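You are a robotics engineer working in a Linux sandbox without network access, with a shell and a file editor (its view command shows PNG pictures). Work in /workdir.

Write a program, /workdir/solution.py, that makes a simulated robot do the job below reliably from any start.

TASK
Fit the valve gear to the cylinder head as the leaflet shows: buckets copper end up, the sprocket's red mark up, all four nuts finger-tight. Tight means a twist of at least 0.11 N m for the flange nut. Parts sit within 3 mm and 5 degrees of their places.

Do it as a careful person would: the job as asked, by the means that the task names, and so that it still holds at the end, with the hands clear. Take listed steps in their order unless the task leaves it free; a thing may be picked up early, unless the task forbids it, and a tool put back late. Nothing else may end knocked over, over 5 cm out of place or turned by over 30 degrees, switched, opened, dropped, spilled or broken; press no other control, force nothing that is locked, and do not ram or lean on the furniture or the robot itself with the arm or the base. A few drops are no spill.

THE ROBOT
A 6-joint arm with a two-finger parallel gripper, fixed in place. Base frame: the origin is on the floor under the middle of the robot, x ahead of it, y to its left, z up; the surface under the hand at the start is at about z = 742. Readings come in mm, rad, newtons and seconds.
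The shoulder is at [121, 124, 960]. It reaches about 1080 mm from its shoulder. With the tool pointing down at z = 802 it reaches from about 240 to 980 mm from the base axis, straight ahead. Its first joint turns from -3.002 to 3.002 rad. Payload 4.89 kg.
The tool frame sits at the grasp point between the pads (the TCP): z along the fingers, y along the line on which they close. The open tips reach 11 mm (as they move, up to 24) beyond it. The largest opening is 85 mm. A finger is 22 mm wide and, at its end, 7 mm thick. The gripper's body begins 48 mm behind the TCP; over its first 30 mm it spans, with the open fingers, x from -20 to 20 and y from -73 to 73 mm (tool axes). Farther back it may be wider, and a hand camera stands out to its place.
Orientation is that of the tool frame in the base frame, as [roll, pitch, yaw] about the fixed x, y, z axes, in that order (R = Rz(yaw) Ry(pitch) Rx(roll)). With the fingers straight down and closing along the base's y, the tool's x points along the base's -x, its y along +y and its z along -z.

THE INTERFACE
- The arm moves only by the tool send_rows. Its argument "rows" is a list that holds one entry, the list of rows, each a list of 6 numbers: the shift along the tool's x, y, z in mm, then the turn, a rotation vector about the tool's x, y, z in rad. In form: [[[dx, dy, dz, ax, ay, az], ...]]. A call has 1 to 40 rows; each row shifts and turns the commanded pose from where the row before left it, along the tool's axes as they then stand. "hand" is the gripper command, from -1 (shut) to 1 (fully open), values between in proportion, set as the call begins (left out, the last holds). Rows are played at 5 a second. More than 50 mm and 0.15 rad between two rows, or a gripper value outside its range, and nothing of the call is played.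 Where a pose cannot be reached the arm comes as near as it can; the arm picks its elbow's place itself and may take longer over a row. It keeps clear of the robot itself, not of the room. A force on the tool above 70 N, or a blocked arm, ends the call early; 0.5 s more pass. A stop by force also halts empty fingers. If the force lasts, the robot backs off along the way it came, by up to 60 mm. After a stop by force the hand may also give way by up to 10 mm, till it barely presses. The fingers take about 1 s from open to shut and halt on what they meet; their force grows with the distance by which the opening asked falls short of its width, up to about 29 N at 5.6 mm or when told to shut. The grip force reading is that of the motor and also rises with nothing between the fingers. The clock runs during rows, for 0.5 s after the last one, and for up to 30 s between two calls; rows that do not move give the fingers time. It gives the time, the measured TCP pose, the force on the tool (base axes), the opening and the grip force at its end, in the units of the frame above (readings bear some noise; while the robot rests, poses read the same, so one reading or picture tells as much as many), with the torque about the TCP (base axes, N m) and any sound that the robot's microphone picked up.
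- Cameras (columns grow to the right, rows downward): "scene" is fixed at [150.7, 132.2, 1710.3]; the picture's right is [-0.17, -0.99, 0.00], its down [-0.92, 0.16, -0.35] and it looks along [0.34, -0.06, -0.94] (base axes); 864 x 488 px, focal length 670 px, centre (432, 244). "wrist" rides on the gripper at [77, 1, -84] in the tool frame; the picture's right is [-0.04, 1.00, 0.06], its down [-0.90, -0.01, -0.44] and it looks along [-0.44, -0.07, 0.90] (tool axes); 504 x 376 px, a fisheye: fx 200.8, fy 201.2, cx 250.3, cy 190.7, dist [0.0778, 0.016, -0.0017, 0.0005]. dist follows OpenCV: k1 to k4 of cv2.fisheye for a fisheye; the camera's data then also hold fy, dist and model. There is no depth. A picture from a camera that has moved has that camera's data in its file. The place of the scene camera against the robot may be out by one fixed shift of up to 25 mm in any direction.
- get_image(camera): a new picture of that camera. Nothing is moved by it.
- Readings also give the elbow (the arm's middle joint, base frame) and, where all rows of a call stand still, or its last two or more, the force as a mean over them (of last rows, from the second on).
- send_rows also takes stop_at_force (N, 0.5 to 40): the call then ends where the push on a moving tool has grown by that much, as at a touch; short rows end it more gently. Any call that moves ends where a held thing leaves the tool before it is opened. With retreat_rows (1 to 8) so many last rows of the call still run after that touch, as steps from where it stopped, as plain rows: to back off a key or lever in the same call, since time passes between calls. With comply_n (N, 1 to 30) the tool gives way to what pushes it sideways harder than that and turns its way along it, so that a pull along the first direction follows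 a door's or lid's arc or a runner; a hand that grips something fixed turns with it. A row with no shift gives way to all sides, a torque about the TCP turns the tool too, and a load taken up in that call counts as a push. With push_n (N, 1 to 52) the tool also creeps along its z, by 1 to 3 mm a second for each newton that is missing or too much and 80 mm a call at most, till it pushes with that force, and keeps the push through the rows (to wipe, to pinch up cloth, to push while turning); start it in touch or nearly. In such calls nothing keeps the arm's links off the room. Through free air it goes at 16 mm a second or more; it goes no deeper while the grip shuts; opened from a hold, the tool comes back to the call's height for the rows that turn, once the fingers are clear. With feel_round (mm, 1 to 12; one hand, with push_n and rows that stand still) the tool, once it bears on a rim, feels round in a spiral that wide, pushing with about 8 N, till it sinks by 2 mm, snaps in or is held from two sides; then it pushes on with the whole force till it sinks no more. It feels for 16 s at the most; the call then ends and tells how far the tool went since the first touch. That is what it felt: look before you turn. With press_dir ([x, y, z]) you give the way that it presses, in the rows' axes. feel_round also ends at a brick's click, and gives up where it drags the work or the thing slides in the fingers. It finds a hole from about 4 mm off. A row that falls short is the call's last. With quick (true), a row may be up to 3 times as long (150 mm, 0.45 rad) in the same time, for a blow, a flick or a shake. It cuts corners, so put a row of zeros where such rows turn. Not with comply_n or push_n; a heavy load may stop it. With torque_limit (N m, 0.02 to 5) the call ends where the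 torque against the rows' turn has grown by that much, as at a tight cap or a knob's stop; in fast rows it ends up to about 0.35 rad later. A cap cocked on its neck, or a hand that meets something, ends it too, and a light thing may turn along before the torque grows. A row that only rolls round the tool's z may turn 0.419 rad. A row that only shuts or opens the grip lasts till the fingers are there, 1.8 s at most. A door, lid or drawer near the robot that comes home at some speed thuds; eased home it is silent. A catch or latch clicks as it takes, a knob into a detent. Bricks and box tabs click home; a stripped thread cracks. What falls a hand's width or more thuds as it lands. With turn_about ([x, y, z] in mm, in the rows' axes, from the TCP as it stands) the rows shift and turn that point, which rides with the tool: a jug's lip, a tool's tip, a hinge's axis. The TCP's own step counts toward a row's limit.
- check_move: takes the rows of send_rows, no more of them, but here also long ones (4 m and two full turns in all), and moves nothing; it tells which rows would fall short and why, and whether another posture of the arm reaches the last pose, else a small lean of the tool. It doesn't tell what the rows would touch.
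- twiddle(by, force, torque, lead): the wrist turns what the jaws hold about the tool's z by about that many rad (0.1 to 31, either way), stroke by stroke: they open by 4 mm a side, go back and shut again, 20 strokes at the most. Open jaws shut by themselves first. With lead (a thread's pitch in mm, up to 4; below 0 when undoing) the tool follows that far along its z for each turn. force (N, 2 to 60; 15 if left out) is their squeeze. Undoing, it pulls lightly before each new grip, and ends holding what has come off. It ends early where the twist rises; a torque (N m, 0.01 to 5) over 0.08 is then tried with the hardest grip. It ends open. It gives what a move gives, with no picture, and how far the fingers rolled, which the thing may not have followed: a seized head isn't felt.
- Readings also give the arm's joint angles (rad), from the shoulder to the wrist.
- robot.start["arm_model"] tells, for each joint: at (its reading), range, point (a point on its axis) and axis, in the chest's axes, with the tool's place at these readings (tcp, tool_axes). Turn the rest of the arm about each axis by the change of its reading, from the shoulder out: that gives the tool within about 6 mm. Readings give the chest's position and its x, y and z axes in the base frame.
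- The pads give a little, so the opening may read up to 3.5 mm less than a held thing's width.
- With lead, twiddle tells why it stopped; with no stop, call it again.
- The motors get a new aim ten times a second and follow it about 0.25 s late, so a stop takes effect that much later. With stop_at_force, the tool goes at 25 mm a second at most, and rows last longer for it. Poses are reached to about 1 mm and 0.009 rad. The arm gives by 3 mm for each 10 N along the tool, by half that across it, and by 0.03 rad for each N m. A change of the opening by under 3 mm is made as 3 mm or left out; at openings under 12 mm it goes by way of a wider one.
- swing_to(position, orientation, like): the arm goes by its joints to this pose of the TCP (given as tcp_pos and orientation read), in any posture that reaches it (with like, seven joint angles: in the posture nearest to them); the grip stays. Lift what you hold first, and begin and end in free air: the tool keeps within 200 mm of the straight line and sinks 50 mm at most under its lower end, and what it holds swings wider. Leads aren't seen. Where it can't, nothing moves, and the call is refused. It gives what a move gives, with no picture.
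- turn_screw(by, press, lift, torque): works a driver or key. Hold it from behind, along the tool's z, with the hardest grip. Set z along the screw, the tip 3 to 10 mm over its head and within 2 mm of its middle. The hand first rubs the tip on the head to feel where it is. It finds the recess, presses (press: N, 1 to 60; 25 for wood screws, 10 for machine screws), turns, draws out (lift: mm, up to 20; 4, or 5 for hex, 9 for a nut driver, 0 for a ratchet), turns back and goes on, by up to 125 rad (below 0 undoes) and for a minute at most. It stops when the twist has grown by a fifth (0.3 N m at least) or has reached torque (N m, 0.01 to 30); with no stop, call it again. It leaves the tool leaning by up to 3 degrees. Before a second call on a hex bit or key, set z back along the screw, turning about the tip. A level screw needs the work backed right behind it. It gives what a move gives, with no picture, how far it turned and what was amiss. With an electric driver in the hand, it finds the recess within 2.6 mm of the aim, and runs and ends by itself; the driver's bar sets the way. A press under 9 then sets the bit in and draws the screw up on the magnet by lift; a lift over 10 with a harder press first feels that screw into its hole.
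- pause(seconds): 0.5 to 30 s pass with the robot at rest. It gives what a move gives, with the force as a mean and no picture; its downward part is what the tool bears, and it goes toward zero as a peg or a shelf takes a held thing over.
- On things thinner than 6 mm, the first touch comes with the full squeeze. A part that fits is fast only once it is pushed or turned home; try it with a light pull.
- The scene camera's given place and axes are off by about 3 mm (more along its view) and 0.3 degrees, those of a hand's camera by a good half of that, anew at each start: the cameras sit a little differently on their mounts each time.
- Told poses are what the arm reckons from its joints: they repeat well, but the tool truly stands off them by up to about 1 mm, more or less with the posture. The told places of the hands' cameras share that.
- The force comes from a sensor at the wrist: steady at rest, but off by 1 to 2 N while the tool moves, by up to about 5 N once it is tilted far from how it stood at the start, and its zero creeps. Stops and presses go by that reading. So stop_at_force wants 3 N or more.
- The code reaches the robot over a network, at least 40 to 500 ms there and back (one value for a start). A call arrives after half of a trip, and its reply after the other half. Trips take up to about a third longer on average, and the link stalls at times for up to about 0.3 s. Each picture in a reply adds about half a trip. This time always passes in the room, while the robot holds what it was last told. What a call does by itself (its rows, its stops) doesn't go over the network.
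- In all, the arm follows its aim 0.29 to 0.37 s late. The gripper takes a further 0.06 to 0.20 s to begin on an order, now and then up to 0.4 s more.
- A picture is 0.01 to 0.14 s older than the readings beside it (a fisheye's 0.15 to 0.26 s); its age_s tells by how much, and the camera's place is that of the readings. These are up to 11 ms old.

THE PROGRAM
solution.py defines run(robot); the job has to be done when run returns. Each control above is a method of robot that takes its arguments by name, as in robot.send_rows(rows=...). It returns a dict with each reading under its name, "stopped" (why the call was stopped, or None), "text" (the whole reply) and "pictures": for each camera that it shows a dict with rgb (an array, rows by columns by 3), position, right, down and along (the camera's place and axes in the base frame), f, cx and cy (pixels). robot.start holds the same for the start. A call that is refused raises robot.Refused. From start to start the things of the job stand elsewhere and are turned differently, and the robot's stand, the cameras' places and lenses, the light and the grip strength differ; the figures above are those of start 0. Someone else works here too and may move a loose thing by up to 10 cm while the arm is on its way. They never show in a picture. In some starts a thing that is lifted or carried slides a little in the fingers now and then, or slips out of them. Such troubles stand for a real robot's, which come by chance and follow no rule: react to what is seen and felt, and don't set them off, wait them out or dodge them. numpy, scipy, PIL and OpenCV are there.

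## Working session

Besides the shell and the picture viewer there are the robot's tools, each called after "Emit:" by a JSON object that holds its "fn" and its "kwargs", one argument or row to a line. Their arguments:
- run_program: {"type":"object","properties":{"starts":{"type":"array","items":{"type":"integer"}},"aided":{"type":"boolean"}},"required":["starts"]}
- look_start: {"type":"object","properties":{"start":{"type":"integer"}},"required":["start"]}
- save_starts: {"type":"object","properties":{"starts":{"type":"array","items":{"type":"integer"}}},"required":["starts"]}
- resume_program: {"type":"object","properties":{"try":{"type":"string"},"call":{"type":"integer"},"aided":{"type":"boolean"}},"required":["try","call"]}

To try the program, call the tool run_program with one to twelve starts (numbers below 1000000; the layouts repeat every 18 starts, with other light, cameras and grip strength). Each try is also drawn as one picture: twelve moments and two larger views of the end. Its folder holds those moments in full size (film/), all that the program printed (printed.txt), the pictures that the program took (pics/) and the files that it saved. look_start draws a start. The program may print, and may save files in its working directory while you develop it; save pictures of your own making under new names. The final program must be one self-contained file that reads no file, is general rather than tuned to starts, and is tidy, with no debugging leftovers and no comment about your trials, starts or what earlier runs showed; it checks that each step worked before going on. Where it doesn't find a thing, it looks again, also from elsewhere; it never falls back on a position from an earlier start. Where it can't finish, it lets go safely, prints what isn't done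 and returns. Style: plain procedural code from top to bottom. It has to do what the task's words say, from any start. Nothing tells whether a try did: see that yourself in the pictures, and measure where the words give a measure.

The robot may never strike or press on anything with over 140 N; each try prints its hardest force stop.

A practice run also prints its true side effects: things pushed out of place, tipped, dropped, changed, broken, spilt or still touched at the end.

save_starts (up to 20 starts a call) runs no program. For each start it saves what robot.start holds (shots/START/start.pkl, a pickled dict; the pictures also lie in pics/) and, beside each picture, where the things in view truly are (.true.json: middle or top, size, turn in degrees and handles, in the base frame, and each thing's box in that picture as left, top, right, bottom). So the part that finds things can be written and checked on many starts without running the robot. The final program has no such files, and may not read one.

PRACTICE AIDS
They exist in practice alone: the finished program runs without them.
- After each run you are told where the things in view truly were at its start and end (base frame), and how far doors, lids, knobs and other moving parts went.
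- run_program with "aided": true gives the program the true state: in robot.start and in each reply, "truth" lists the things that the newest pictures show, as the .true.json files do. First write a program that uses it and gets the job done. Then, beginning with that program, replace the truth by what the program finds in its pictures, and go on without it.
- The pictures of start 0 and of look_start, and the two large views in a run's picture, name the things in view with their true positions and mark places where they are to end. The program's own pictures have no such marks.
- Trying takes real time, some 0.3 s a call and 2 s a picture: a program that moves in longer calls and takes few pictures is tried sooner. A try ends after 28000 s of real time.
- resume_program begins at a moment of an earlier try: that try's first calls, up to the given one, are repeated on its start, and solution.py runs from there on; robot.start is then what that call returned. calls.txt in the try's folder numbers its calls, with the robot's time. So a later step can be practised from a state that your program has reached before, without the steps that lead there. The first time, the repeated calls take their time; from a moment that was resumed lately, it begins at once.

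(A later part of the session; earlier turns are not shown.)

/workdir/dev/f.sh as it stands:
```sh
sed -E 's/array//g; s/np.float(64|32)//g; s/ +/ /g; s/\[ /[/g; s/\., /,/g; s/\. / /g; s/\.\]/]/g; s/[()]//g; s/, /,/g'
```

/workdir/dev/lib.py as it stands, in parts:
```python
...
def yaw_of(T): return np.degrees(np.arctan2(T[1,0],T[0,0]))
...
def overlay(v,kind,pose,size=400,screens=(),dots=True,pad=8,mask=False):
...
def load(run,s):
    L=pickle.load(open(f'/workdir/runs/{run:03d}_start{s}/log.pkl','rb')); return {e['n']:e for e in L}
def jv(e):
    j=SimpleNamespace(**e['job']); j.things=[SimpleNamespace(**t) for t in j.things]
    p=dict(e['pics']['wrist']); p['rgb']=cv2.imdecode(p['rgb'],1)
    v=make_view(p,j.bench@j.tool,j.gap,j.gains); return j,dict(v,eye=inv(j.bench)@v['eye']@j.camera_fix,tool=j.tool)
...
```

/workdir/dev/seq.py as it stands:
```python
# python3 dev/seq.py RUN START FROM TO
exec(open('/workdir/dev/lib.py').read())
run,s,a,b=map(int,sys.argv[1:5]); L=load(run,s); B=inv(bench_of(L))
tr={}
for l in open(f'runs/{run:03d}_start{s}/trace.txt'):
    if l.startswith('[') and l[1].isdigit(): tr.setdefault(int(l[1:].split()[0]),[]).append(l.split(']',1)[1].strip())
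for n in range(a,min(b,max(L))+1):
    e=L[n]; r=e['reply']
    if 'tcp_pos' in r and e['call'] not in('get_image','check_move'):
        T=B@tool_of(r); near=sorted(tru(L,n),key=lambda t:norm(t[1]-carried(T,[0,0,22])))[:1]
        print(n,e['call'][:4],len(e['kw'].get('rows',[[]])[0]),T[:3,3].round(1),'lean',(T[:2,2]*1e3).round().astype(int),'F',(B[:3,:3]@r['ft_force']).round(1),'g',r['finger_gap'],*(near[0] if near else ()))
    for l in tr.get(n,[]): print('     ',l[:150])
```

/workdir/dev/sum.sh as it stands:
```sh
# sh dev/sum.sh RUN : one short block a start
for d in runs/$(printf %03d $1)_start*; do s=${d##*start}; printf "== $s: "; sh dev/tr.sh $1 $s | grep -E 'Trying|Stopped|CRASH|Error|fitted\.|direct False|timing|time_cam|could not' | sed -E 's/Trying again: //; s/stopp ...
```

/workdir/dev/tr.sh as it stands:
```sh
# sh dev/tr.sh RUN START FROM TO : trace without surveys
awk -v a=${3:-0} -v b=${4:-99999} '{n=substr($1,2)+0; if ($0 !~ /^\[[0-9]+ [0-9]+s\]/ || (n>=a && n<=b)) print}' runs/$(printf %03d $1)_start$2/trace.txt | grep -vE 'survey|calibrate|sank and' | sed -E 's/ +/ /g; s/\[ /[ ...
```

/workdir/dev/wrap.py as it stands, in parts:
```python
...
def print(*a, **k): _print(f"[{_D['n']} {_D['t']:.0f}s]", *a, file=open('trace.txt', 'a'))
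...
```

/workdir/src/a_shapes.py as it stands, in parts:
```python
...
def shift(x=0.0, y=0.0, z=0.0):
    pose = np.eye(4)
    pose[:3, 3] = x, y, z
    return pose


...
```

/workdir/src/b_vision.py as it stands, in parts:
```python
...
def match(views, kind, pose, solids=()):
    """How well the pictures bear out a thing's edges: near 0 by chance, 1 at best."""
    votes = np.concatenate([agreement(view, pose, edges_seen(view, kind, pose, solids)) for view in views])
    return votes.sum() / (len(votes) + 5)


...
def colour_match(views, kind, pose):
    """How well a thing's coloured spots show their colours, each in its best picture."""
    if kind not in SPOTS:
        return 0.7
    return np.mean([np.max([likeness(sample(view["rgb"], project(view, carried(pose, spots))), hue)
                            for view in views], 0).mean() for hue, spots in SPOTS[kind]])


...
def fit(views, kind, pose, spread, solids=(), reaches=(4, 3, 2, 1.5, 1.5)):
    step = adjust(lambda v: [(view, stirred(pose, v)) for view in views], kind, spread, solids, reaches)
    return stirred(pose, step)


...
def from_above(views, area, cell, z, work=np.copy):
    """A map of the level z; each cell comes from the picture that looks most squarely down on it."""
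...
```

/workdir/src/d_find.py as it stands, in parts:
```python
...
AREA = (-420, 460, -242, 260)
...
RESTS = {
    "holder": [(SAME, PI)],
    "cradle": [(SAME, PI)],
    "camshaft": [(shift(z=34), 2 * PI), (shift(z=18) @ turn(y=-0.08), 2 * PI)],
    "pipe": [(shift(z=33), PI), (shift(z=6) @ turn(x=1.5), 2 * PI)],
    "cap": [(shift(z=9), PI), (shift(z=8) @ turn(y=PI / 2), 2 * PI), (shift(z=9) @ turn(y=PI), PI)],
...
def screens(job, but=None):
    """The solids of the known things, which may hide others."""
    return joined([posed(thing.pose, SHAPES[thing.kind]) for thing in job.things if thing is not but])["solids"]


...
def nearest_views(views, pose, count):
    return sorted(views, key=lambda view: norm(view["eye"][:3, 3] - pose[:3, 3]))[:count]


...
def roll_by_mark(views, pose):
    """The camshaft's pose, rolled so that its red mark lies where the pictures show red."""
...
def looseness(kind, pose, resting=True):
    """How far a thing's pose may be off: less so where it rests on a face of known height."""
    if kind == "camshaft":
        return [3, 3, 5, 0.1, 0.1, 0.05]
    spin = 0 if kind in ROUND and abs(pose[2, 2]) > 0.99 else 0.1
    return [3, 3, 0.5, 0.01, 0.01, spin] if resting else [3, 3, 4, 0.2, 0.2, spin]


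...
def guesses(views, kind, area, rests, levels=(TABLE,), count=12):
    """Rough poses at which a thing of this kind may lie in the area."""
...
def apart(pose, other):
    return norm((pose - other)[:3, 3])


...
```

Emit:
{"fn": "run_program", "kwargs": {
  "starts": [134,135,136,137,138,139,140,150,158,168,144,147]
}}

```text
start 134: the program ran to its end; ended at 1373 s after 328 calls; force stops 0; side effects: none; picture: runs/024_start134/film.png
truly, at the start (base frame, mm): tappet bucket middle [481.0, -308.0, 749.0], turned 110.0 degrees; tappet bucket middle [359.0, -381.0, 749.0], turned -173.0 degrees; tappet bucket middle [627.0, -275.0, 749.0], turned 31.0 degrees; tappet bucket middle [568.0, -368.0, 749.0], turned -82.0 degrees; camshaft middle [299.0, -338.0, 770.0], turned -130.0 degrees; bearing cap middle [107.0, -591.0, 744.0], turned -106.0 degrees; bearing cap middle [238.0, -546.0, 744.0], turned -136.0 degrees; oil pipe middle [430.0, -198.0, 768.0], turned -130.0 degrees; flange nut middle [253.0, -484.0, 742.0], turned -19.0 degrees; flange nut middle [120.0, -508.0, 742.0], turned -126.0 degrees; flange nut middle [274.0, -676.0, 742.0], turned -133.0 degrees; flange nut middle [403.0, -588.0, 742.0], turned -100.0 degrees; filter cover middle [7.0, -729.0, 770.0], turned -113.0 degrees; sealing collar middle [-39.0, -805.0, 740.0], turned -165.0 degrees; clogged cartridge middle [-107.0, -847.0, 765.0], turned -130.0 degrees; scrap tray middle [166.0, -767.0, 750.0], turned -103.0 degrees
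truly, at the end (base frame, mm): tappet bucket middle [393.0, -467.0, 783.0], turned 60.0 degrees; tappet bucket middle [457.0, -390.0, 783.0], turned 98.0 degrees; tappet bucket middle [361.0, -505.0, 783.0], turned -56.0 degrees; tappet bucket middle [425.0, -429.0, 783.0], turned -158.0 degrees; camshaft middle [402.0, -456.0, 809.0], turned -130.0 degrees; bearing cap middle [441.0, -409.0, 818.0], turned -130.0 degrees; bearing cap middle [377.0, -486.0, 818.0], turned -130.0 degrees; oil pipe middle [442.0, -477.0, 802.0], turned -130.0 degrees; flange nut middle [395.0, -502.0, 834.0], turned -24.0 degrees; flange nut middle [359.0, -471.0, 834.0], turned -73.0 degrees; flange nut middle [423.0, -394.0, 834.0], turned -74.0 degrees; flange nut middle [460.0, -425.0, 834.0], turned 65.0 degrees; valve gear leaflet middle [617.0, -605.0, 868.0], turned -128.0 degrees

start 135: the program ran to its end; ended at 2362 s after 795 calls; force stops 0; side effects: none; picture: runs/024_start135/film.png
truly, at the start (base frame, mm): tappet bucket middle [523.0, -122.0, 763.0], turned -168.0 degrees; tappet bucket middle [426.0, -183.0, 763.0], turned -56.0 degrees; tappet bucket middle [745.0, -129.0, 763.0], turned 76.0 degrees; tappet bucket middle [663.0, -231.0, 763.0], turned -164.0 degrees; camshaft middle [363.0, -156.0, 784.0], turned -131.0 degrees; bearing cap middle [331.0, -410.0, 759.0], turned -150.0 degrees; bearing cap middle [222.0, -307.0, 759.0], turned -35.0 degrees; oil pipe middle [497.0, -20.0, 783.0], turned -131.0 degrees; flange nut middle [549.0, -327.0, 757.0], turned 43.0 degrees; flange nut middle [320.0, -457.0, 757.0], turned 155.0 degrees; flange nut middle [165.0, -448.0, 757.0], turned 85.0 degrees; flange nut middle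 [404.0, -404.0, 757.0], turned -71.0 degrees; valve gear leaflet middle [702.0, -409.0, 882.0], turned -124.0 degrees; scrap tray middle [263.0, -549.0, 765.0], turned -124.0 degrees
truly, at the end (base frame, mm): tappet bucket middle [521.0, -213.0, 797.0], turned -30.0 degrees; tappet bucket middle [454.0, -287.0, 797.0], turned -142.0 degrees; tappet bucket middle [421.0, -325.0, 797.0], turned -31.0 degrees; tappet bucket middle [487.0, -250.0, 797.0], turned 75.0 degrees; camshaft middle [463.0, -277.0, 823.0], turned -131.0 degrees; bearing cap middle [504.0, -231.0, 833.0], turned -131.0 degrees; bearing cap middle [438.0, -306.0, 833.0], turned 48.0 degrees; oil pipe middle [503.0, -297.0, 817.0], turned 49.0 degrees; flange nut middle [420.0, -291.0, 849.0], turned -170.0 degrees; flange nut middle [486.0, -216.0, 849.0], turned -163.0 degrees; flange nut middle [456.0, -322.0, 849.0], turned -6.0 degrees; flange nut middle [522.0, -247.0, 849.0], turned 156.0 degrees; valve gear leaflet middle [702.0, -409.0, 882.0], turned -124.0 degrees; scrap tray middle [263.0, -549.0, 765.0], turned -124.0 degrees

start 136: the program ran to its end; ended at 1653 s after 503 calls; force stops 0; side effects: none; picture: runs/024_start136/film.png
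truly, at the start (base frame, mm): tappet bucket middle [550.0, -77.0, 747.0], turned 127.0 degrees; tappet bucket middle [605.0, -201.0, 747.0], turned -147.0 degrees; tappet bucket middle [691.0, -190.0, 747.0], turned -83.0 degrees; tappet bucket middle [505.0, -196.0, 747.0], turned -28.0 degrees; camshaft middle [447.0, -86.0, 752.0], turned 45.0 degrees; bearing cap middle [364.0, -515.0, 742.0], turned -55.0 degrees; bearing cap middle [251.0, -445.0, 742.0], turned 29.0 degrees; oil pipe middle [486.0, -121.0, 766.0], turned -133.0 degrees; flange nut middle [259.0, -343.0, 740.0], turned -45.0 degrees; flange nut middle [143.0, -481.0, 740.0], turned -144.0 degrees; flange nut middle [346.0, -378.0, 740.0], turned -37.0 degrees; flange nut middle [197.0, -375.0, 740.0], turned -99.0 degrees; scrap tray middle [209.0, -618.0, 748.0], turned -148.0 degrees; filter cover middle [25.0, -581.0, 768.0], turned -117.0 degrees; valve gear leaflet middle [614.0, -520.0, 866.0], turned -141.0 degrees
truly, at the end (base frame, mm): tappet bucket middle [437.0, -388.0, 781.0], turned 9.0 degrees; tappet bucket middle [505.0, -315.0, 781.0], turned 105.0 degrees; tappet bucket middle [403.0, -425.0, 781.0], turned 103.0 degrees; tappet bucket middle [470.0, -352.0, 781.0], turned -121.0 degrees; camshaft middle [446.0, -378.0, 807.0], turned -133.0 degrees; bearing cap middle [420.0, -406.0, 816.0], turned -133.0 degrees; bearing cap middle [488.0, -334.0, 816.0], turned 47.0 degrees; oil pipe middle [487.0, -399.0, 800.0], turned 47.0 degrees; flange nut middle [437.0, -423.0, 832.0], turned -26.0 degrees; flange nut middle [505.0, -349.0, 832.0], turned -87.0 degrees; flange nut middle [470.0, -317.0, 832.0], turned -41.0 degrees; flange nut middle [402.0, -390.0,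 832.0], turned -79.0 degrees; valve gear leaflet middle [614.0, -520.0, 866.0], turned -141.0 degrees; scrap tray middle [209.0, -618.0, 748.0], turned -148.0 degrees

start 137: the program ran to its end; ended at 1354 s after 351 calls; force stops 0; side effects: none; picture: runs/024_start137/film.png
truly, at the start (base frame, mm): tappet bucket middle [439.0, -267.0, 752.0], turned -41.0 degrees; tappet bucket middle [351.0, -308.0, 752.0], turned 3.0 degrees; tappet bucket middle [631.0, -483.0, 752.0], turned 34.0 degrees; tappet bucket middle [540.0, -329.0, 752.0], turned 49.0 degrees; camshaft middle [263.0, -432.0, 757.0], turned -120.0 degrees; bearing cap middle [367.0, -686.0, 748.0], turned -94.0 degrees; bearing cap middle [243.0, -623.0, 748.0], turned -11.0 degrees; oil pipe middle [505.0, -257.0, 772.0], turned -137.0 degrees; flange nut middle [319.0, -569.0, 746.0], turned -12.0 degrees; flange nut middle [383.0, -444.0, 746.0], turned -172.0 degrees; flange nut middle [542.0, -367.0, 746.0], turned -52.0 degrees; flange nut middle [303.0, -691.0, 746.0], turned 173.0 degrees; large yellow gear middle [688.0, -283.0, 746.0], turned -152.0 degrees; large red gear middle [649.0, -165.0, 746.0], turned -147.0 degrees; pillar nut middle [762.0, -289.0, 746.0], turned -115.0 degrees; chain sprocket middle [753.0, -190.0, 746.0], turned -138.0 degrees
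truly, at the end (base frame, mm): camshaft middle [444.0, -511.0, 812.0], turned -137.0 degrees; bearing cap middle [415.0, -536.0, 822.0], turned -138.0 degrees; bearing cap middle [490.0, -469.0, 822.0], turned 42.0 degrees; oil pipe middle [483.0, -535.0, 806.0], turned 42.0 degrees; flange nut middle [399.0, -519.0, 838.0], turned -78.0 degrees; flange nut middle [506.0, -486.0, 838.0], turned 177.0 degrees; flange nut middle [432.0, -554.0, 838.0], turned -62.0 degrees; flange nut middle [473.0, -451.0, 838.0], turned -137.0 degrees; valve gear leaflet middle [579.0, -744.0, 871.0], turned -137.0 degrees

start 138: the program ran to its end; ended at 1911 s after 740 calls; force stops 0; side effects: none; picture: runs/024_start138/film.png
truly, at the start (base frame, mm): tappet bucket middle [603.0, -232.0, 746.0], turned -165.0 degrees; tappet bucket middle [211.0, -470.0, 746.0], turned 125.0 degrees; tappet bucket middle [523.0, -273.0, 746.0], turned -145.0 degrees; tappet bucket middle [375.0, -372.0, 746.0], turned -39.0 degrees; camshaft middle [647.0, -355.0, 751.0], turned -145.0 degrees; bearing cap middle [487.0, -502.0, 742.0], turned 113.0 degrees; bearing cap middle [327.0, -769.0, 742.0], turned 101.0 degrees; oil pipe middle [474.0, -214.0, 766.0], turned -139.0 degrees; flange nut middle [326.0, -417.0, 740.0], turned -126.0 degrees; flange nut middle [432.0, -553.0, 740.0], turned 23.0 degrees; flange nut middle [294.0, -528.0, 740.0], turned 133.0 degrees; flange nut middle [373.0, -600.0, 740.0], turned 55.0 degrees; large yellow gear middle [652.0, -160.0, 740.0], turned -167.0 degrees; pillar nut middle [745.0, -269.0, 740.0], turned -121.0 degrees; chain sprocket middle [734.0, -173.0, 740.0], turned -171.0 degrees; large red gear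 middle [697.0, -98.0, 740.0], turned -179.0 degrees
truly, at the end (base frame, mm): tappet bucket middle [357.0, -506.0, 780.0], turned 60.0 degrees; tappet bucket middle [433.0, -441.0, 780.0], turned -128.0 degrees; camshaft middle [405.0, -465.0, 806.0], turned -139.0 degrees; bearing cap middle [262.0, -617.0, 741.0], turned -49.0 degrees; bearing cap middle [452.0, -424.0, 816.0], turned -138.0 degrees; oil pipe middle [443.0, -490.0, 800.0], turned 41.0 degrees; flange nut middle [329.0, -418.0, 740.0], turned -127.0 degrees; flange nut middle [294.0, -528.0, 740.0], turned 133.0 degrees; flange nut middle [373.0, -600.0, 740.0], turned 55.0 degrees; scrap tray middle [100.0, -654.0, 748.0], turned -117.0 degrees; valve gear leaflet middle [639.0, -617.0, 865.0], turned -143.0 degrees; filter cover middle [-54.0, -626.0, 768.0], turned -138.0 degrees; filter leaflet middle [178.0, -1033.0, 865.0], turned -144.0 degrees; sealing collar middle [-87.0, -726.0, 737.0], turned -135.0 degrees

start 139: the program ran to its end; ended at 1350 s after 338 calls; force stops 0; side effects: none; picture: runs/024_start139/film.png
truly, at the start (base frame, mm): tappet bucket middle [574.0, -297.0, 761.0], turned -60.0 degrees; tappet bucket middle [483.0, -174.0, 761.0], turned 161.0 degrees; tappet bucket middle [554.0, -350.0, 761.0], turned 67.0 degrees; tappet bucket middle [437.0, -201.0, 761.0], turned -153.0 degrees; camshaft middle [314.0, -246.0, 781.0], turned -134.0 degrees; bearing cap middle [262.0, -434.0, 756.0], turned -76.0 degrees; bearing cap middle [347.0, -300.0, 756.0], turned 138.0 degrees; oil pipe middle [453.0, -114.0, 780.0], turned -134.0 degrees; flange nut middle [185.0, -432.0, 754.0], turned -86.0 degrees; flange nut middle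 [250.0, -394.0, 754.0], turned 150.0 degrees; flange nut middle [202.0, -390.0, 754.0], turned 154.0 degrees; flange nut middle [295.0, -605.0, 754.0], turned -59.0 degrees; large yellow gear middle [559.0, -40.0, 754.0], turned -153.0 degrees; large red gear middle [563.0, 64.0, 754.0], turned -143.0 degrees; chain sprocket middle [690.0, -45.0, 755.0], turned -134.0 degrees; pillar nut middle [711.0, -147.0, 754.0], turned -130.0 degrees
truly, at the end (base frame, mm): camshaft middle [408.0, -371.0, 821.0], turned -134.0 degrees; bearing cap middle [381.0, -399.0, 830.0], turned -134.0 degrees; bearing cap middle [451.0, -326.0, 830.0], turned -134.0 degrees; oil pipe middle [449.0, -392.0, 814.0], turned 46.0 degrees; flange nut middle [364.0, -382.0, 846.0], turned -45.0 degrees; flange nut middle [468.0, -343.0, 846.0], turned 153.0 degrees; flange nut middle [399.0, -415.0, 846.0], turned -172.0 degrees; flange nut middle [434.0, -310.0, 846.0], turned -20.0 degrees; valve gear leaflet middle [562.0, -592.0, 880.0], turned -125.0 degrees

start 140: the program ran to its end; ended at 3523 s after 1164 calls; force stops 0; side effects: none; picture: runs/024_start140/film.png
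truly, at the start (base frame, mm): tappet bucket middle [466.0, -191.0, 743.0], turned -120.0 degrees; tappet bucket middle [223.0, -539.0, 743.0], turned 115.0 degrees; tappet bucket middle [528.0, -286.0, 743.0], turned -162.0 degrees; tappet bucket middle [452.0, -467.0, 743.0], turned -132.0 degrees; camshaft middle [211.0, -308.0, 749.0], turned 49.0 degrees; bearing cap middle [342.0, -588.0, 739.0], turned -10.0 degrees; bearing cap middle [189.0, -506.0, 739.0], turned -36.0 degrees; oil pipe middle [401.0, -201.0, 763.0], turned -136.0 degrees; flange nut middle [46.0, -513.0, 737.0], turned -60.0 degrees; flange nut middle [124.0, -423.0, 737.0], turned -145.0 degrees; flange nut middle [175.0, -593.0, 737.0], turned 52.0 degrees; flange nut middle [82.0, -483.0, 737.0], turned -115.0 degrees; filter cover middle [-98.0, -627.0, 765.0], turned -126.0 degrees; scrap tray middle [40.0, -718.0, 745.0], turned -121.0 degrees
truly, at the end (base frame, mm): tappet bucket middle [373.0, -430.0, 777.0], turned 135.0 degrees; tappet bucket middle [301.0, -500.0, 777.0], turned -78.0 degrees; tappet bucket middle [409.0, -395.0, 777.0], turned 100.0 degrees; tappet bucket middle [337.0, -465.0, 777.0], turned 141.0 degrees; camshaft middle [346.0, -456.0, 804.0], turned -136.0 degrees; bearing cap middle [390.0, -412.0, 813.0], turned 43.0 degrees; bearing cap middle [318.0, -482.0, 813.0], turned -136.0 degrees; oil pipe middle [385.0, -479.0, 797.0], turned -136.0 degrees; flange nut middle [302.0, -465.0, 829.0], turned -16.0 degrees; flange nut middle [374.0, -395.0, 829.0], turned -78.0 degrees; flange nut middle [407.0, -430.0, 829.0], turned 94.0 degrees; flange nut middle [335.0, -499.0, 829.0], turned -65.0 degrees; valve gear leaflet middle [572.0, -603.0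, 863.0], turned -139.0 degrees

start 150: the program ran to its end; ended at 1802 s after 550 calls; force stops 0; side effects: none; picture: runs/024_start150/film.png
truly, at the start (base frame, mm): tappet bucket middle [78.0, 602.0, 744.0], turned -82.0 degrees; tappet bucket middle [144.0, 412.0, 744.0], turned 90.0 degrees; tappet bucket middle [161.0, 668.0, 744.0], turned -119.0 degrees; tappet bucket middle [64.0, 555.0, 744.0], turned 76.0 degrees; camshaft middle [137.0, 348.0, 765.0], turned -42.0 degrees; bearing cap middle [258.0, 229.0, 740.0], turned 37.0 degrees; bearing cap middle [383.0, 213.0, 740.0], turned -104.0 degrees; oil pipe middle [1.0, 483.0, 764.0], turned -42.0 degrees; flange nut middle [259.0, 146.0, 738.0], turned -78.0 degrees; flange nut middle [234.0, 359.0, 738.0], turned 56.0 degrees; flange nut middle [350.0, 519.0, 738.0], turned 81.0 degrees; flange nut middle [403.0, 352.0, 738.0], turned -36.0 degrees; scrap tray middle [499.0, 259.0, 746.0], turned 18.0 degrees; filter cover middle [474.0, 75.0, 766.0], turned -12.0 degrees; sealing collar middle [516.0, -56.0, 735.0], turned -77.0 degrees; valve gear leaflet middle [465.0, 587.0, 863.0], turned -44.0 degrees
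truly, at the end (base frame, mm): tappet bucket middle [306.0, 406.0, 778.0], turned 113.0 degrees; tappet bucket middle [231.0, 472.0, 778.0], turned 150.0 degrees; camshaft middle [258.0, 448.0, 804.0], turned -42.0 degrees; bearing cap middle [213.0, 489.0, 814.0], turned 138.0 degrees; bearing cap middle [287.0, 422.0, 814.0], turned -42.0 degrees; oil pipe middle [280.0, 488.0, 798.0], turned -41.0 degrees; flange nut middle [271.0, 404.0, 830.0], turned -47.0 degrees; flange nut middle [303.0, 440.0, 830.0], turned 31.0 degrees; flange nut middle [197.0, 471.0, 830.0], turned 88.0 degrees; flange nut middle [229.0, 506.0, 830.0], turned -20.0 degrees; valve gear leaflet middle [465.0, 587.0, 863.0], turned -44.0 degrees; scrap tray middle [499.0, 259.0, 746.0], turned 18.0 degrees

start 158: the program ran to its end; ended at 1970 s after 558 calls; force stops 0; side effects: none; picture: runs/024_start158/film.png
truly, at the start (base frame, mm): tappet bucket middle [466.0, -191.0, 753.0], turned -120.0 degrees; tappet bucket middle [223.0, -539.0, 753.0], turned 115.0 degrees; tappet bucket middle [528.0, -286.0, 753.0], turned -162.0 degrees; tappet bucket middle [452.0, -467.0, 753.0], turned -132.0 degrees; camshaft middle [211.0, -308.0, 759.0], turned 49.0 degrees; bearing cap middle [342.0, -588.0, 749.0], turned -10.0 degrees; bearing cap middle [189.0, -506.0, 749.0], turned -36.0 degrees; oil pipe middle [401.0, -201.0, 773.0], turned -136.0 degrees; flange nut middle [46.0, -513.0, 747.0], turned -60.0 degrees; flange nut middle [124.0, -423.0, 747.0], turned -145.0 degrees; flange nut middle [175.0, -593.0, 747.0], turned 52.0 degrees; flange nut middle [82.0, -483.0, 747.0], turned -115.0 degrees; chain sprocket middle [656.0, -128.0, 747.0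], turned -148.0 degrees; large red gear middle [544.0, -40.0, 747.0], turned -122.0 degrees; pillar nut middle [716.0, -192.0, 747.0], turned -175.0 degrees; large yellow gear middle [547.0, -193.0, 747.0], turned -150.0 degrees
truly, at the end (base frame, mm): tappet bucket middle [336.0, -464.0, 787.0], turned 135.0 degrees; tappet bucket middle [300.0, -499.0, 787.0], turned -170.0 degrees; tappet bucket middle [408.0, -395.0, 787.0], turned 106.0 degrees; tappet bucket middle [372.0, -430.0, 787.0], turned 140.0 degrees; camshaft middle [347.0, -455.0, 814.0], turned -136.0 degrees; bearing cap middle [391.0, -413.0, 823.0], turned 44.0 degrees; bearing cap middle [319.0, -482.0, 823.0], turned 44.0 degrees; oil pipe middle [385.0, -479.0, 807.0], turned -136.0 degrees; flange nut middle [302.0, -465.0, 839.0], turned -17.0 degrees; flange nut middle [335.0, -499.0, 839.0], turned -89.0 degrees; flange nut middle [407.0, -430.0, 839.0], turned 90.0 degrees; flange nut middle [374.0, -395.0, 839.0], turned -65.0 degrees; valve gear leaflet middle [572.0, -603.0, 873.0], turned -139.0 degrees

start 168: the program ran to its end; ended at 1546 s after 438 calls; force stops 0; side effects: none; picture: runs/024_start168/film.png
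truly, at the start (base frame, mm): tappet bucket middle [78.0, 602.0, 745.0], turned -82.0 degrees; tappet bucket middle [144.0, 412.0, 745.0], turned 90.0 degrees; tappet bucket middle [162.0, 668.0, 745.0], turned -119.0 degrees; tappet bucket middle [64.0, 555.0, 745.0], turned 76.0 degrees; camshaft middle [137.0, 348.0, 766.0], turned -42.0 degrees; bearing cap middle [258.0, 229.0, 741.0], turned 37.0 degrees; bearing cap middle [383.0, 212.0, 741.0], turned -104.0 degrees; oil pipe middle [1.0, 483.0, 765.0], turned -42.0 degrees; flange nut middle [259.0, 146.0, 739.0], turned -78.0 degrees; flange nut middle [234.0, 359.0, 739.0], turned 56.0 degrees; flange nut middle [350.0, 519.0, 739.0], turned 81.0 degrees; flange nut middle [403.0, 352.0, 739.0], turned -36.0 degrees; large red gear middle [-128.0, 589.0, 739.0], turned -2.0 degrees; large yellow gear middle [-32.0, 663.0, 739.0], turned -56.0 degrees; large blue gear middle [-188.0, 636.0, 739.0], turned -14.0 degrees; chain sprocket middle [-78.0, 719.0, 739.0], turned -5.0 degrees
truly, at the end (base frame, mm): tappet bucket middle [231.0, 472.0, 779.0], turned -47.0 degrees; tappet bucket middle [306.0, 405.0, 779.0], turned -57.0 degrees; camshaft middle [258.0, 448.0, 806.0], turned -42.0 degrees; bearing cap middle [213.0, 488.0, 815.0], turned 138.0 degrees; bearing cap middle [287.0, 422.0, 815.0], turned -42.0 degrees; oil pipe middle [280.0, 488.0, 799.0], turned -42.0 degrees; flange nut middle [272.0, 404.0, 831.0], turned -47.0 degrees; flange nut middle [303.0, 440.0, 831.0], turned 43.0 degrees; flange nut middle [229.0, 506.0, 831.0], turned 80.0 degrees; flange nut middle [197.0, 471.0, 831.0], turned -10.0 degrees; valve gear leaflet middle [466.0, 587.0, 865.0], turned -44.0 degrees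; scrap tray middle [499.0, 258.0, 747.0], turned 18.0 degrees

start 144: the program ran to its end; ended at 1346 s after 346 calls; force stops 0; side effects: none; picture: runs/024_start144/film.png
truly, at the start (base frame, mm): tappet bucket middle [509.0, 284.0, 749.0], turned -87.0 degrees; tappet bucket middle [339.0, 176.0, 749.0], turned 149.0 degrees; tappet bucket middle [642.0, 319.0, 749.0], turned 133.0 degrees; tappet bucket middle [405.0, 224.0, 749.0], turned -165.0 degrees; camshaft middle [260.0, 168.0, 754.0], turned -79.0 degrees; bearing cap middle [342.0, -166.0, 745.0], turned 178.0 degrees; bearing cap middle [533.0, -149.0, 745.0], turned -120.0 degrees; oil pipe middle [337.0, 257.0, 769.0], turned -84.0 degrees; flange nut middle [464.0, -211.0, 743.0], turned -178.0 degrees; flange nut middle [382.0, 32.0, 743.0], turned 95.0 degrees; flange nut middle [519.0, -83.0, 743.0], turned 90.0 degrees; flange nut middle [360.0, -50.0, 743.0], turned 104.0 degrees; large red gear middle [313.0, 448.0, 743.0], turned -143.0 degrees; large yellow gear middle [428.0, 395.0, 743.0], turned -53.0 degrees; large blue gear middle [370.0, 553.0, 743.0], turned -82.0 degrees; chain sprocket middle [439.0, 507.0, 743.0], turned -59.0 degrees
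truly, at the end (base frame, mm): tappet bucket middle [494.0, 142.0, 783.0], turned 170.0 degrees; tappet bucket middle [503.0, 43.0, 783.0], turned 61.0 degrees; tappet bucket middle [499.0, 93.0, 783.0], turned 28.0 degrees; tappet bucket middle [508.0, -7.0, 783.0], turned 86.0 degrees; camshaft middle [502.0, 56.0, 809.0], turned -84.0 degrees; bearing cap middle [496.0, 117.0, 819.0], turned -85.0 degrees; bearing cap middle [505.0, 17.0, 819.0], turned -85.0 degrees; oil pipe middle [545.0, 72.0, 803.0], turned 96.0 degrees; flange nut middle [520.0, 119.0, 835.0], turned -156.0 degrees; flange nut middle [482.0, 15.0, 835.0], turned 94.0 degrees; flange nut middle [530.0, 20.0, 835.0], turned 23.0 degrees; flange nut middle [472.0, 115.0, 835.0], turned 155.0 degrees; valve gear leaflet middle [758.0, 54.0, 868.0], turned -100.0 degrees

start 147: the program ran to its end; ended at 1396 s after 355 calls; force stops 0; side effects: none; picture: runs/024_start147/film.png
truly, at the start (base frame, mm): tappet bucket middle [466.0, -115.0, 750.0], turned -116.0 degrees; tappet bucket middle [351.0, -239.0, 750.0], turned -73.0 degrees; tappet bucket middle [568.0, -366.0, 750.0], turned 44.0 degrees; tappet bucket middle [520.0, -319.0, 750.0], turned 145.0 degrees; camshaft middle [192.0, -294.0, 758.0], turned -154.0 degrees; bearing cap middle [236.0, -490.0, 745.0], turned -119.0 degrees; bearing cap middle [167.0, -596.0, 745.0], turned -3.0 degrees; oil pipe middle [414.0, -165.0, 769.0], turned -138.0 degrees; flange nut middle [257.0, -388.0, 743.0], turned 82.0 degrees; flange nut middle [395.0, -496.0, 743.0], turned 151.0 degrees; flange nut middle [85.0, -488.0, 743.0], turned -157.0 degrees; flange nut middle [270.0, -603.0, 743.0], turned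 -172.0 degrees; valve gear leaflet middle [495.0, -618.0, 869.0], turned -143.0 degrees
truly, at the end (base frame, mm): tappet bucket middle [342.0, -427.0, 784.0], turned -45.0 degrees; tappet bucket middle [416.0, -360.0, 784.0], turned 51.0 degrees; camshaft middle [351.0, -418.0, 810.0], turned -138.0 degrees; bearing cap middle [323.0, -444.0, 819.0], turned -138.0 degrees; bearing cap middle [397.0, -376.0, 819.0], turned 42.0 degrees; oil pipe middle [390.0, -442.0, 803.0], turned 43.0 degrees; flange nut middle [413.0, -394.0, 835.0], turned 90.0 degrees; flange nut middle [381.0, -359.0, 835.0], turned -47.0 degrees; flange nut middle [339.0, -462.0, 835.0], turned -89.0 degrees; flange nut middle [307.0, -426.0, 835.0], turned -162.0 degrees; valve gear leaflet middle [495.0, -618.0, 869.0], turned -143.0 degrees
```

```bash
cd /workdir && sh dev/sum.sh 24 1300 | sed 's/time_camshaft //g'; sh dev/tr.sh 24 138 200 800 | grep -v -E 'held_now|press' | cut -c1-220 | head -70
```

```text
== 134: [172] roll 0.4 [315] roll 0.4 [327] fitted. 

== 135: [64] bucket is not where it was [176] DROP [209] plan pipe 90 w 46 room 3.5 [220] jaws do not hold pipe as they should [283] plan pipe 140 w 46 room 3.6 [291] jaws do not hold pipe as they should [354] plan pipe 153 w 14 room 6.5 [382] plan pipe 56 w 46 room 20.0 [503] roll 0.5 [539] DROP [639] DROP [720] plan nut 18 w 15 room 18.1 [782] roll 0.5 [794] fitted. 

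== 136: [112] DROP [145] plan bucket 21 w 26 room 20.0 [154] DROP [291] roll 0.4 [305] DROP [490] roll -0.0 [502] fitted. 

== 137: [189] roll 0.4 [338] roll -0.7 [350] fitted. 

== 138: [115] bucket is not where it was [159] DROP [222] plan bucket 166 w 27 room 3.9 [249] plan bucket 14 w 26 room 20.0 [262] DROP [295] plan bucket 15 w 26 room 7.7 [425] no camshaft is to be seen [505] no camshaft is to be seen [597] roll 0.1 [599] plan cap 8 w 66 room 6.7 [659] DROP [692] plan cap 39 w 66 room 13.6 [737] arm fell short [739] Stopped: arm fell short Not fitted: 1 x cap, 4 x nut. [740] The hand could not be drawn back: arm fell short 

== 139: [171] roll 0.1 [325] roll -0.1 [337] fitted. 

== 140: [91] DROP [198] plan bucket 157 w 27 room 17.4 [227] plan bucket 15 w 26 room 20.0 [286] DROP [319] plan pipe 73 w 46 room 20.0 [326] jaws do not hold pipe as they should [389] plan pipe 125 w 46 room 20.0 [396] jaws do not hold pipe as they should [459] plan pipe 89 w 46 room 10.5 [467] jaws do not hold pipe as they should [531] plan pipe 0 w 0 room 20.0 [534] fingertips did not come down on part [597] plan pipe 139 w 46 room 10.8 [604] jaws do not hold pipe as they should [667] plan pipe 144 w 14 room 20.0 [698] plan pipe 55 w 46 room 20.0 [708] DROP [753] plan pipe 50 w 46 room 19.8 [810] DROP [881] roll -0.4 [914] DROP [960] plan cap 141 w 18 room 20.0 [989] plan cap 30 w 66 room 20.0 [1151] roll -0.4 [1163] fitted. 

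== 144: [182] roll -0.4 [333] roll 0.7 [345] fitted. 

== 147: [176] roll -0.1 [195] plan cap 7 w 66 room 8.0 [342] roll -0.4 [354] fitted. 

== 150: [51] DROP [107] bucket is not where it was [182] plan bucket 158 w 26 room 20.0 [215] plan bucket 16 w 26 room 20.0 [312] roll -0.3 [322] DROP [454] plan nut 8 w 15 room 20.0 [537] roll -0.3 [549] fitted. 

== 158: [96] DROP [163] plan bucket 171 w 27 room 2.8 [191] plan bucket 19 w 26 room 20.0 [253] DROP [286] plan pipe 50 w 46 room 19.9 [384] roll -0.2 [545] roll -0.2 [557] fitted. 

== 168: [69] DROP [141] plan bucket 18 w 26 room 20.0 [242] roll -0.3 [340] plan nut 6 w 15 room 20.0 [425] roll -1.2 [437] fitted. 

[221] examine bucket [40 -113 -38] -> [39.5 -116.7 -38.4] [90.2 -7.4 -136.4] 0.91
[222] plan bucket direct False cost 166 w 27 take [39.4 -116.7 -18.4 0 0 -0.8] give [210 -140 -19 0 0 -1.6] room 3.9
[230] pick bucket at [39.4 -116.2 -38.6] held [0.32 0.05 19.37] gap 27.3
[248] examine bucket [210 -140 -39] -> [206.6 -139.7 -38.4] [92 -14.2 179.7] 0.97
[249] plan bucket direct False cost 14 w 26 take [206.5 -125.1 -24.7 -0.8 0 0] give [220 5.9 -24.4 0.8 0 0] room 20.0
[261] pick bucket at [206.4 -139.5 -38.7] held [0.45 -0.05 20.32] gap 25.6
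[262] stop: send_rows stopped in row 6: the held thing left the tool; the commanded pose is F [1.1, 0.8, -0.2] gap 0.0
[262] Trying again: stopped in row 6: the held thing left the tool; the commanded pose is now the measured one
[294] examine bucket [241 -110 -38] -> [244.9 -113.2 -38.4] [92.6 28.5 -176] 0.98
[295] plan bucket direct False cost 15 w 26 take [244.2 -98.6 -24.8 -0.8 0 0] give [220 5.9 -24.4 0.8 0 0] room 7.7
[305] pick bucket at [244.6 -113.1 -38.5] held [1.21 -0.04 21.47] gap 25.6
[326] examine bucket [220 20 -38] -> [220.7 22.5 -38.1] [1.1 0.1 -1.8] 0.96
[327] plan bucket direct True cost 12 w 26 take [220.8 22 -12.6 0 0 -0.6] give [75 0 25.5 0 0 -1.6] room 20.0
[341] pick bucket at [220.4 22.7 -38.3] held [-0.14 0.2 25.14] gap 26.0
[351] plan pipe direct True cost 4 w 12 take [-205.1 -144.7 19.8 0 0 1.6] give [0 44.3 54 0 0 -1.6] room 20.0
[359] pick pipe at [-205.5 -144.6 -19.2] held [-0.76 -0.03 37.33] gap 12.0
[400] examine camshaft [-203 -146 -18] -> nothing
[412] examine camshaft [-23 -71 -18] -> nothing
[425] examine camshaft [-341 298 -18] -> nothing
[425] Trying again: no camshaft is to be seen
[457] examine camshaft [-203 -146 -18] -> nothing
[469] examine camshaft [-23 -71 -18] -> nothing
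[481] examine camshaft [37 19 44] -> nothing
[493] examine camshaft [40 -20 44] -> nothing
[505] examine camshaft [67 -23 44] -> nothing
[505] Trying again: no camshaft is to be seen
[567] examine camshaft [-254 77 -35] -> [-254.1 77.7 -33.9] [8.6 -4.8 -6.1] 0.77
[568] plan camshaft direct True cost 9 w 14.6 take [-250.6 77.3 -16.6 0 -0.1 1.5] give [5 0 39 0 0 1.6] room 20.0
[577] pick camshaft at [-254.1 77.7 -34.2] held [-5.11 -0.07 16.12] gap 14.7
[597] time_camshaft timing [] 0.1
[599] plan cap direct False cost 8 w 66 take [-23.7 86.6 -28.2 -0.4 0.1 -0.3] give [213.8 -136.2 -28.1 -0.3 0.3 -0.8] room 6.7
[607] pick cap at [-25.4 81.6 -43.3] held [-1.49 -0.02 15.33] gap 65.9
[625] examine cap [210 -140 -43] -> [206.1 -143.4 -42.5] [0 -0.1 -134.8] 1.00
[626] plan cap direct True cost 19 w 16 take [270.2 178 -19.7 0 0 -2.1] give [-50 0 59 0 0 0] room 20.0
[634] pick cap at [270.9 178.7 -42.7] held [-0.07 0.03 23.56] gap 16.0
[647] plan cap direct True cost 19 w 16 take [206.1 -143.4 -19.5 0 0 0.8] give [50 0 59 0 0 0] room 20.0
[658] pick cap at [205.9 -143.3 -42.8] held [-0.23 0.05 22.32] gap 16.0
[659] stop: send_rows stopped in row 10: the held thing left the tool; the commanded pose is F [1.4, 0.5, 0.1] gap 0.0
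[659] Trying again: stopped in row 10: the held thing left the tool; the commanded pose is now the measured one
[691] examine cap [148 -59 -43] -> [147.8 -59.8 -42.8] [-180 -1.4 -58.9] 0.91
[692] plan cap direct False cost 39 w 66 take [151.7 -66.2 -30.1 0.5 0.3 0.5] give [220 32.4 -36.3 -1 0 0] room 13.6
[702] pick cap at [147.5 -59.6 -42.7] held [-0.17 0.02 14.6] gap 65.9
[736] examine cap [220 20 -44] -> nothing
[737] Trying again: the arm fell short
[739] Stopped: the arm fell short Not fitted: 1 x cap, 4 x nut.
[740] The hand could not be drawn back: the arm fell short
[740] END cpu 656
```

```bash
cd /workdir && python3 dev/seq.py 24 138 700 741 | cut -c1-170; python3 - <<'E'
import pickle
L=pickle.load(open('runs/024_start138/log.pkl','rb'))
for e in L[700:]:
    r=e['reply']
    if e['call']=='check_move': print(e['n'], r['text'][:200]) if e['n']<716 else None
    elif 'joint angles' in r: print(e['n'], r['joint angles'], [ (k,v) for k,v in r.items() if 'reach' in k])
E
```

```text
700 send 18 [151.2 -66.1 -30.5] lean [-280  471] F [-1.  -0.6  0. ] g 73.9
701 send 1 [151.4 -66.3 -30.3] lean [-280  471] F [-1.3 -2.3  5.6] g 65.9
      pick cap at [147.5 -59.6 -42.7] held [-0.17  0.02 14.6 ] gap 65.9
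703 send 20 [219.5  32.3 -14.8] lean [  -6 -836] F [-1.1  0.6 -1.9] g 65.9
      held_now cap d [-0.25 -0.02  0.04] turn [-0.   0.2  0. ]
705 send 6 [220.5  32.2 -27. ] lean [   1 -834] F [-0.2  0.6 -1.5] g 65.9
706 send 1 [220.5  32.2 -27. ] lean [   1 -834] F [-0.1  0.8 -1.4] g 65.9
707 send 1 [219.8  32.5 -27.2] lean [   1 -834] F [ 0.2  0.7 -1.9] g 65.9
708 send 1 [219.8  32.5 -27.2] lean [   1 -834] F [ 0.2  0.7 -1.7] g 65.9
709 send 18 [219.7  32.2 -32.6] lean [   2 -834] F [-0.5  0.6 -0.6] g 65.9
710 send 1 [219.7  32.2 -32.6] lean [   2 -834] F [-0.3  0.8 -1.4] g 74.8
711 send 7 [219.7  61.8 -13.3] lean [   2 -834] F [-1.2  0.5 -1.4] g 74.8
      examine cap [220.  20. -44.] -> nothing
737 send 14 [219.3  60.5  95.6] lean [   3 -831] F [-1.1  0.6 -1.8] g 84.8
      Trying again: the arm fell short
738 send 1 [219.1  60.3  95.6] lean [   3 -832] F [-1.3  1.  -1.8] g 84.8
739 send 7 [219.2  60.1  96.6] lean [   3 -832] F [-1.2  0.5 -2.4] g 84.8
      Stopped: the arm fell short. Not fitted: 1 x cap, 4 x nut.
740 send 7 [218.8  58.3 117.5] lean [  10 -828] F [-0.4  1.2 -1.9] g 84.8
      The hand could not be drawn back: the arm fell short
      END cpu 656
701 [-1.709, 0.572, 0.0, 2.255, 2.944, 1.0, -1.368] []
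703 [-1.316, 1.255, 0.0, 0.595, 0.913, 1.946, -0.272] []
705 [-1.316, 1.265, 0.0, 0.607, 0.941, 1.951, -0.264] []
706 [-1.316, 1.265, 0.0, 0.607, 0.941, 1.951, -0.264] []
707 [-1.314, 1.265, 0.0, 0.606, 0.939, 1.95, -0.264] []
708 [-1.314, 1.265, 0.0, 0.606, 0.939, 1.95, -0.264] []
709 [-1.316, 1.272, 0.0, 0.607, 0.946, 1.95, -0.265] []
710 [-1.314, 1.272, 0.0, 0.607, 0.946, 1.95, -0.264] []
711 [-1.3, 1.405, 0.0, 0.281, 0.749, 1.937, -0.255] []
712 would fall short: row 2 (row 2: joint 3 at its end (1 is at the shoulder); short by 37.0 mm and 0.0 rad; another posture of the arm reaches the last pose)
713 would fall short: row 2 (row 2: joint 3 at its end (1 is at the shoulder); short by 37.0 mm and 0.0 rad; another posture of the arm reaches the last pose)
714 would fall short: row 2 (row 2: joint 3 at its end (1 is at the shoulder); short by 37.0 mm and 0.0 rad; another posture of the arm reaches the last pose)
715 would fall short: row 2 (row 2: joint 3 at its end (1 is at the shoulder); short by 37.0 mm and 0.0 rad; another posture of the arm reaches the last pose)
737 [-1.3, 1.395, 0.0, 0.019, 0.483, 1.937, -0.257] [('out of reach, approached as far as the arm can', 'row 4 (row 4: joint 3 at its end (1 is at the shoulder); short by 37.0 mm and 0.0 rad)')]
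738 [-1.3, 1.395, 0.0, 0.021, 0.483, 1.937, -0.257] []
739 [-1.3, 1.393, 0.0, 0.021, 0.482, 1.939, -0.257] [('out of reach, approached as far as the arm can', 'row 1 (row 1: joint 3 at its end (1 is at the shoulder); short by 6.0 mm and 0.0 rad)')]
740 [-1.299, 1.363, 0.0, 0.028, 0.468, 1.944, -0.26] [('out of reach, approached as far as the arm can', 'row 1 (row 1: joint 3 at its end (1 is at the shoulder); short by 22.0 mm and 0.0 rad)')]
```

```bash
cd /workdir && grep -E 'survey|examine cam' runs/024_start138/trace.txt | sed -E 's/\| (cap|nut|bucket|pipe) [^|]*//g' | sh dev/f.sh | cut -c1-200; grep -h -m1 survey runs/021_start120/trace.txt runs/017_start102/trace.txt | sed -E 's/\| (cap|nut|bucket|pipe) [^|]*//g' | sh dev/f.sh; tail -22 dev/lib.py; python3 - <<'E'
import pickle
L=pickle.load(open('runs/024_start138/log.pkl','rb'))
print([e['n'] for e in L if 'pics' in e][:120])
E
```

```text
[39 73s] survey holder [-205 -145 -52] 1.0 0.76 | cradle [-25 -155 -52] 1.0 0.50 
[147 351s] survey holder [-205 -145 -52] 1.0 0.76 | cradle [-25 -155 -52] 1.0 0.50 
[221 523s] survey holder [-205 -145 -52] 1.0 0.76 | cradle [-25 -155 -52] 1.0 0.50 
[294 690s] survey holder [-205 -145 -52] 1.0 0.76 | cradle [-25 -155 -52] 1.0 0.50 
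[400 937s] examine camshaft [-203 -146 -18] -> nothing
[412 991s] examine camshaft [-23 -71 -18] -> nothing
[425 1052s] examine camshaft [-341 298 -18] -> nothing
[425 1052s] survey holder [-205 -145 -52] 1.0 0.76 | cradle [-25 -155 -52] 1.0 0.50 
[457 1133s] examine camshaft [-203 -146 -18] -> nothing
[469 1187s] examine camshaft [-23 -71 -18] -> nothing
[481 1241s] examine camshaft [37 19 44] -> nothing
[493 1294s] examine camshaft [40 -20 44] -> nothing
[505 1348s] examine camshaft [67 -23 44] -> nothing
[505 1348s] survey holder [-205 -145 -52] 1.0 0.76 | cradle [-25 -155 -52] 1.0 0.50 
[567 1521s] examine camshaft [-254 77 -35] -> [-254.1 77.7 -33.9] [8.6 -4.8 -6.1] 0.77
[567 1521s] survey holder [-205 -145 -52] 1.0 0.76 | cradle [-25 -155 -52] 1.0 0.50 | camshaft [-254 78 -34] 1.0 0.77
[691 1827s] survey holder [-205 -145 -52] 1.0 0.76 | cradle [-25 -155 -52] 1.0 0.50 
[35 49s] survey holder [-205 -145 -52] 1.0 0.73 | cradle [-25 -155 -52] 1.0 0.61 | camshaft [-254 77 -34] 1.0 0.69 
[35 54s] survey holder [-205 -145 -52] 1.0 0.72 | cradle [338 -71 -52] 1.0 0.50 | camshaft [-254 77 -34] 1.0 0.67 
        print(reach,np.median(abs(np.concatenate(allr))).round(3),end=' | ')
    G=dict(zip(keys,g.round(2).tolist())); print(G); SHAPES[kind]=fn(**G)
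    return G,vals
def screen(shape): return dict(shape,edges=shape['edges'][:0])
def above(shape,z): return dict(shape,edges=shape['edges'][shape['edges'][:,0,2]>z])
def balance(V,v0):
    g=sample(v0['rgb'],project(v0,np.array([[0,0,0],[0,30,0],[0,-30,0],[80,35,0],[-80,35,0.]]))).mean(0)
    for v in V: v['rgb']=v['rgb']*(g.mean()/g)
def load(run,s):
    L=pickle.load(open(f'/workdir/runs/{run:03d}_start{s}/log.pkl','rb')); return {e['n']:e for e in L}
def jv(e):
    j=SimpleNamespace(**e['job']); j.things=[SimpleNamespace(**t) for t in j.things]
    p=dict(e['pics']['wrist']); p['rgb']=cv2.imdecode(p['rgb'],1)
    v=make_view(p,j.bench@j.tool,j.gap,j.gains); return j,dict(v,eye=inv(j.bench)@v['eye']@j.camera_fix,tool=j.tool)
def crop(v,point,half=60,size=400):
    c=project(v,np.array([point],float))[0]; s=size/2/half; M=np.array([[s,0,size/2-s*c[0]],[0,s,size/2-s*c[1]]])
    return cv2.warpAffine(np.clip(v['rgb'][:,:,::-1]*1.1,0,255).astype(np.uint8),M,(size,size),flags=cv2.INTER_CUBIC)
NAMES={'tappet bucket':'bucket','oil pipe':'pipe','camshaft':'camshaft','bearing cap':'cap','flange nut':'nut'}
def bench_of(L): return [e['job']['bench'] for e in L.values() if 'job' in e][-1]
def tru(L,n,kind=None):
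    B=inv(bench_of(L))
    return [(NAMES[t['name']],carried(B,t['centre']).round(1),round((t['yaw']+yaw_of(B)+180)%360-180),t['tilt']) for t in L[n]['reply'].get('truth') or [] if t['name'] in NAMES and kind in (None,NAMES[t['name']])]
[2, 5, 7, 9, 11, 13, 15, 17, 23, 25, 27, 29, 31, 33, 35, 37, 39, 42, 44, 52, 54, 65, 67, 71, 73, 89, 91, 98, 100, 113, 115, 119, 121, 123, 125, 127, 129, 131, 133, 135, 138, 141, 144, 147, 150, 152, 158, 163, 165, 167, 169, 171, 173, 175, 177, 179, 181, 183, 185, 187, 189, 191, 193, 195, 197, 199, 201, 203, 205, 207, 209, 212, 215, 218, 221, 224, 226, 230, 232, 239, 242, 245, 248, 251, 253, 261, 266, 268, 270, 272, 274, 276, 278, 280, 282, 285, 288, 291, 294, 297, 299, 305, 307, 317, 320, 323, 326, 329, 331, 341, 343, 353, 355, 359, 361, 372, 374, 376, 378, 380]
```

```bash
cd /workdir && cat > dev/t19.py <<'E'
exec(open('/workdir/dev/lib.py').read())
L=load(24,138)
T=shift(-254.1,77.7,-33.9); T[:3,:3]=Rotation.from_euler('xyz',[8.6,-4.8,-6.1],degrees=True).as_matrix()
for n0 in (23,372):
    views=[jv(L[n])[1] for n in range(n0,n0+17,2)]; job=jv(L[n0])[0]
    job.things=[t for t in job.things if not t.loose]
    poses=guesses(views,'camshaft',AREA,RESTS['camshaft'],count=10)
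    for i,p in enumerate(poses):
        if apart(p,T)<70:
            near=nearest_views(views,p,3); q=fit(near,'camshaft',roll_by_mark(near,p),looseness('camshaft',p),screens(job))
            print(i,p[:3,3],round(yaw_of(p)),'->',q[:3,3],round(yaw_of(q)),match(near,'camshaft',q).round(2),colour_match(near,'camshaft',q).round(2))
    near=nearest_views(views,T,3); q=fit(near,'camshaft',T,looseness('camshaft',T))
    print('true',q[:3,3],[match([v],'camshaft',q).round(2) for v in near],colour_match(near,'camshaft',q),[v['eye'][:3,3] for v in near])
ch=from_above(views,(-420,-60,-60,220),1,-34)
ch=cv2.resize(np.clip(ch[::-1,:,::-1],0,255).astype(np.uint8),(400,400))
cv2.imwrite('v/a.png',np.hstack([ch]+[overlay(v,'camshaft',q,dots=False,mask=True) for v in near]))
E
python3 dev/t19.py
```

```text
13 [-254.   78.  -34.] -10 -> [-254.12   77.28  -34.37] -6 0.29 1.0
true [-254.07   77.46  -34.53] [np.float64(0.31), np.float64(0.3), np.float64(0.24)] 0.9990056 [array([-232.97,    6.7 ,  233.74]), array([-127.3 ,   97.66,  232.68]), array([-233.2 , -153.37,  232.78])]
10 [-254.   80.  -34.] -10 -> [-253.79   77.59  -33.58] -6 0.31 1.0
true [-253.79   77.62  -33.61] [np.float64(0.34), np.float64(0.31), np.float64(0.26)] 0.9957693 [array([-232.7 ,    7.01,  233.83]), array([-127.53,   96.77,  233.48]), array([-232.05, -152.79,  232.88])]
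```

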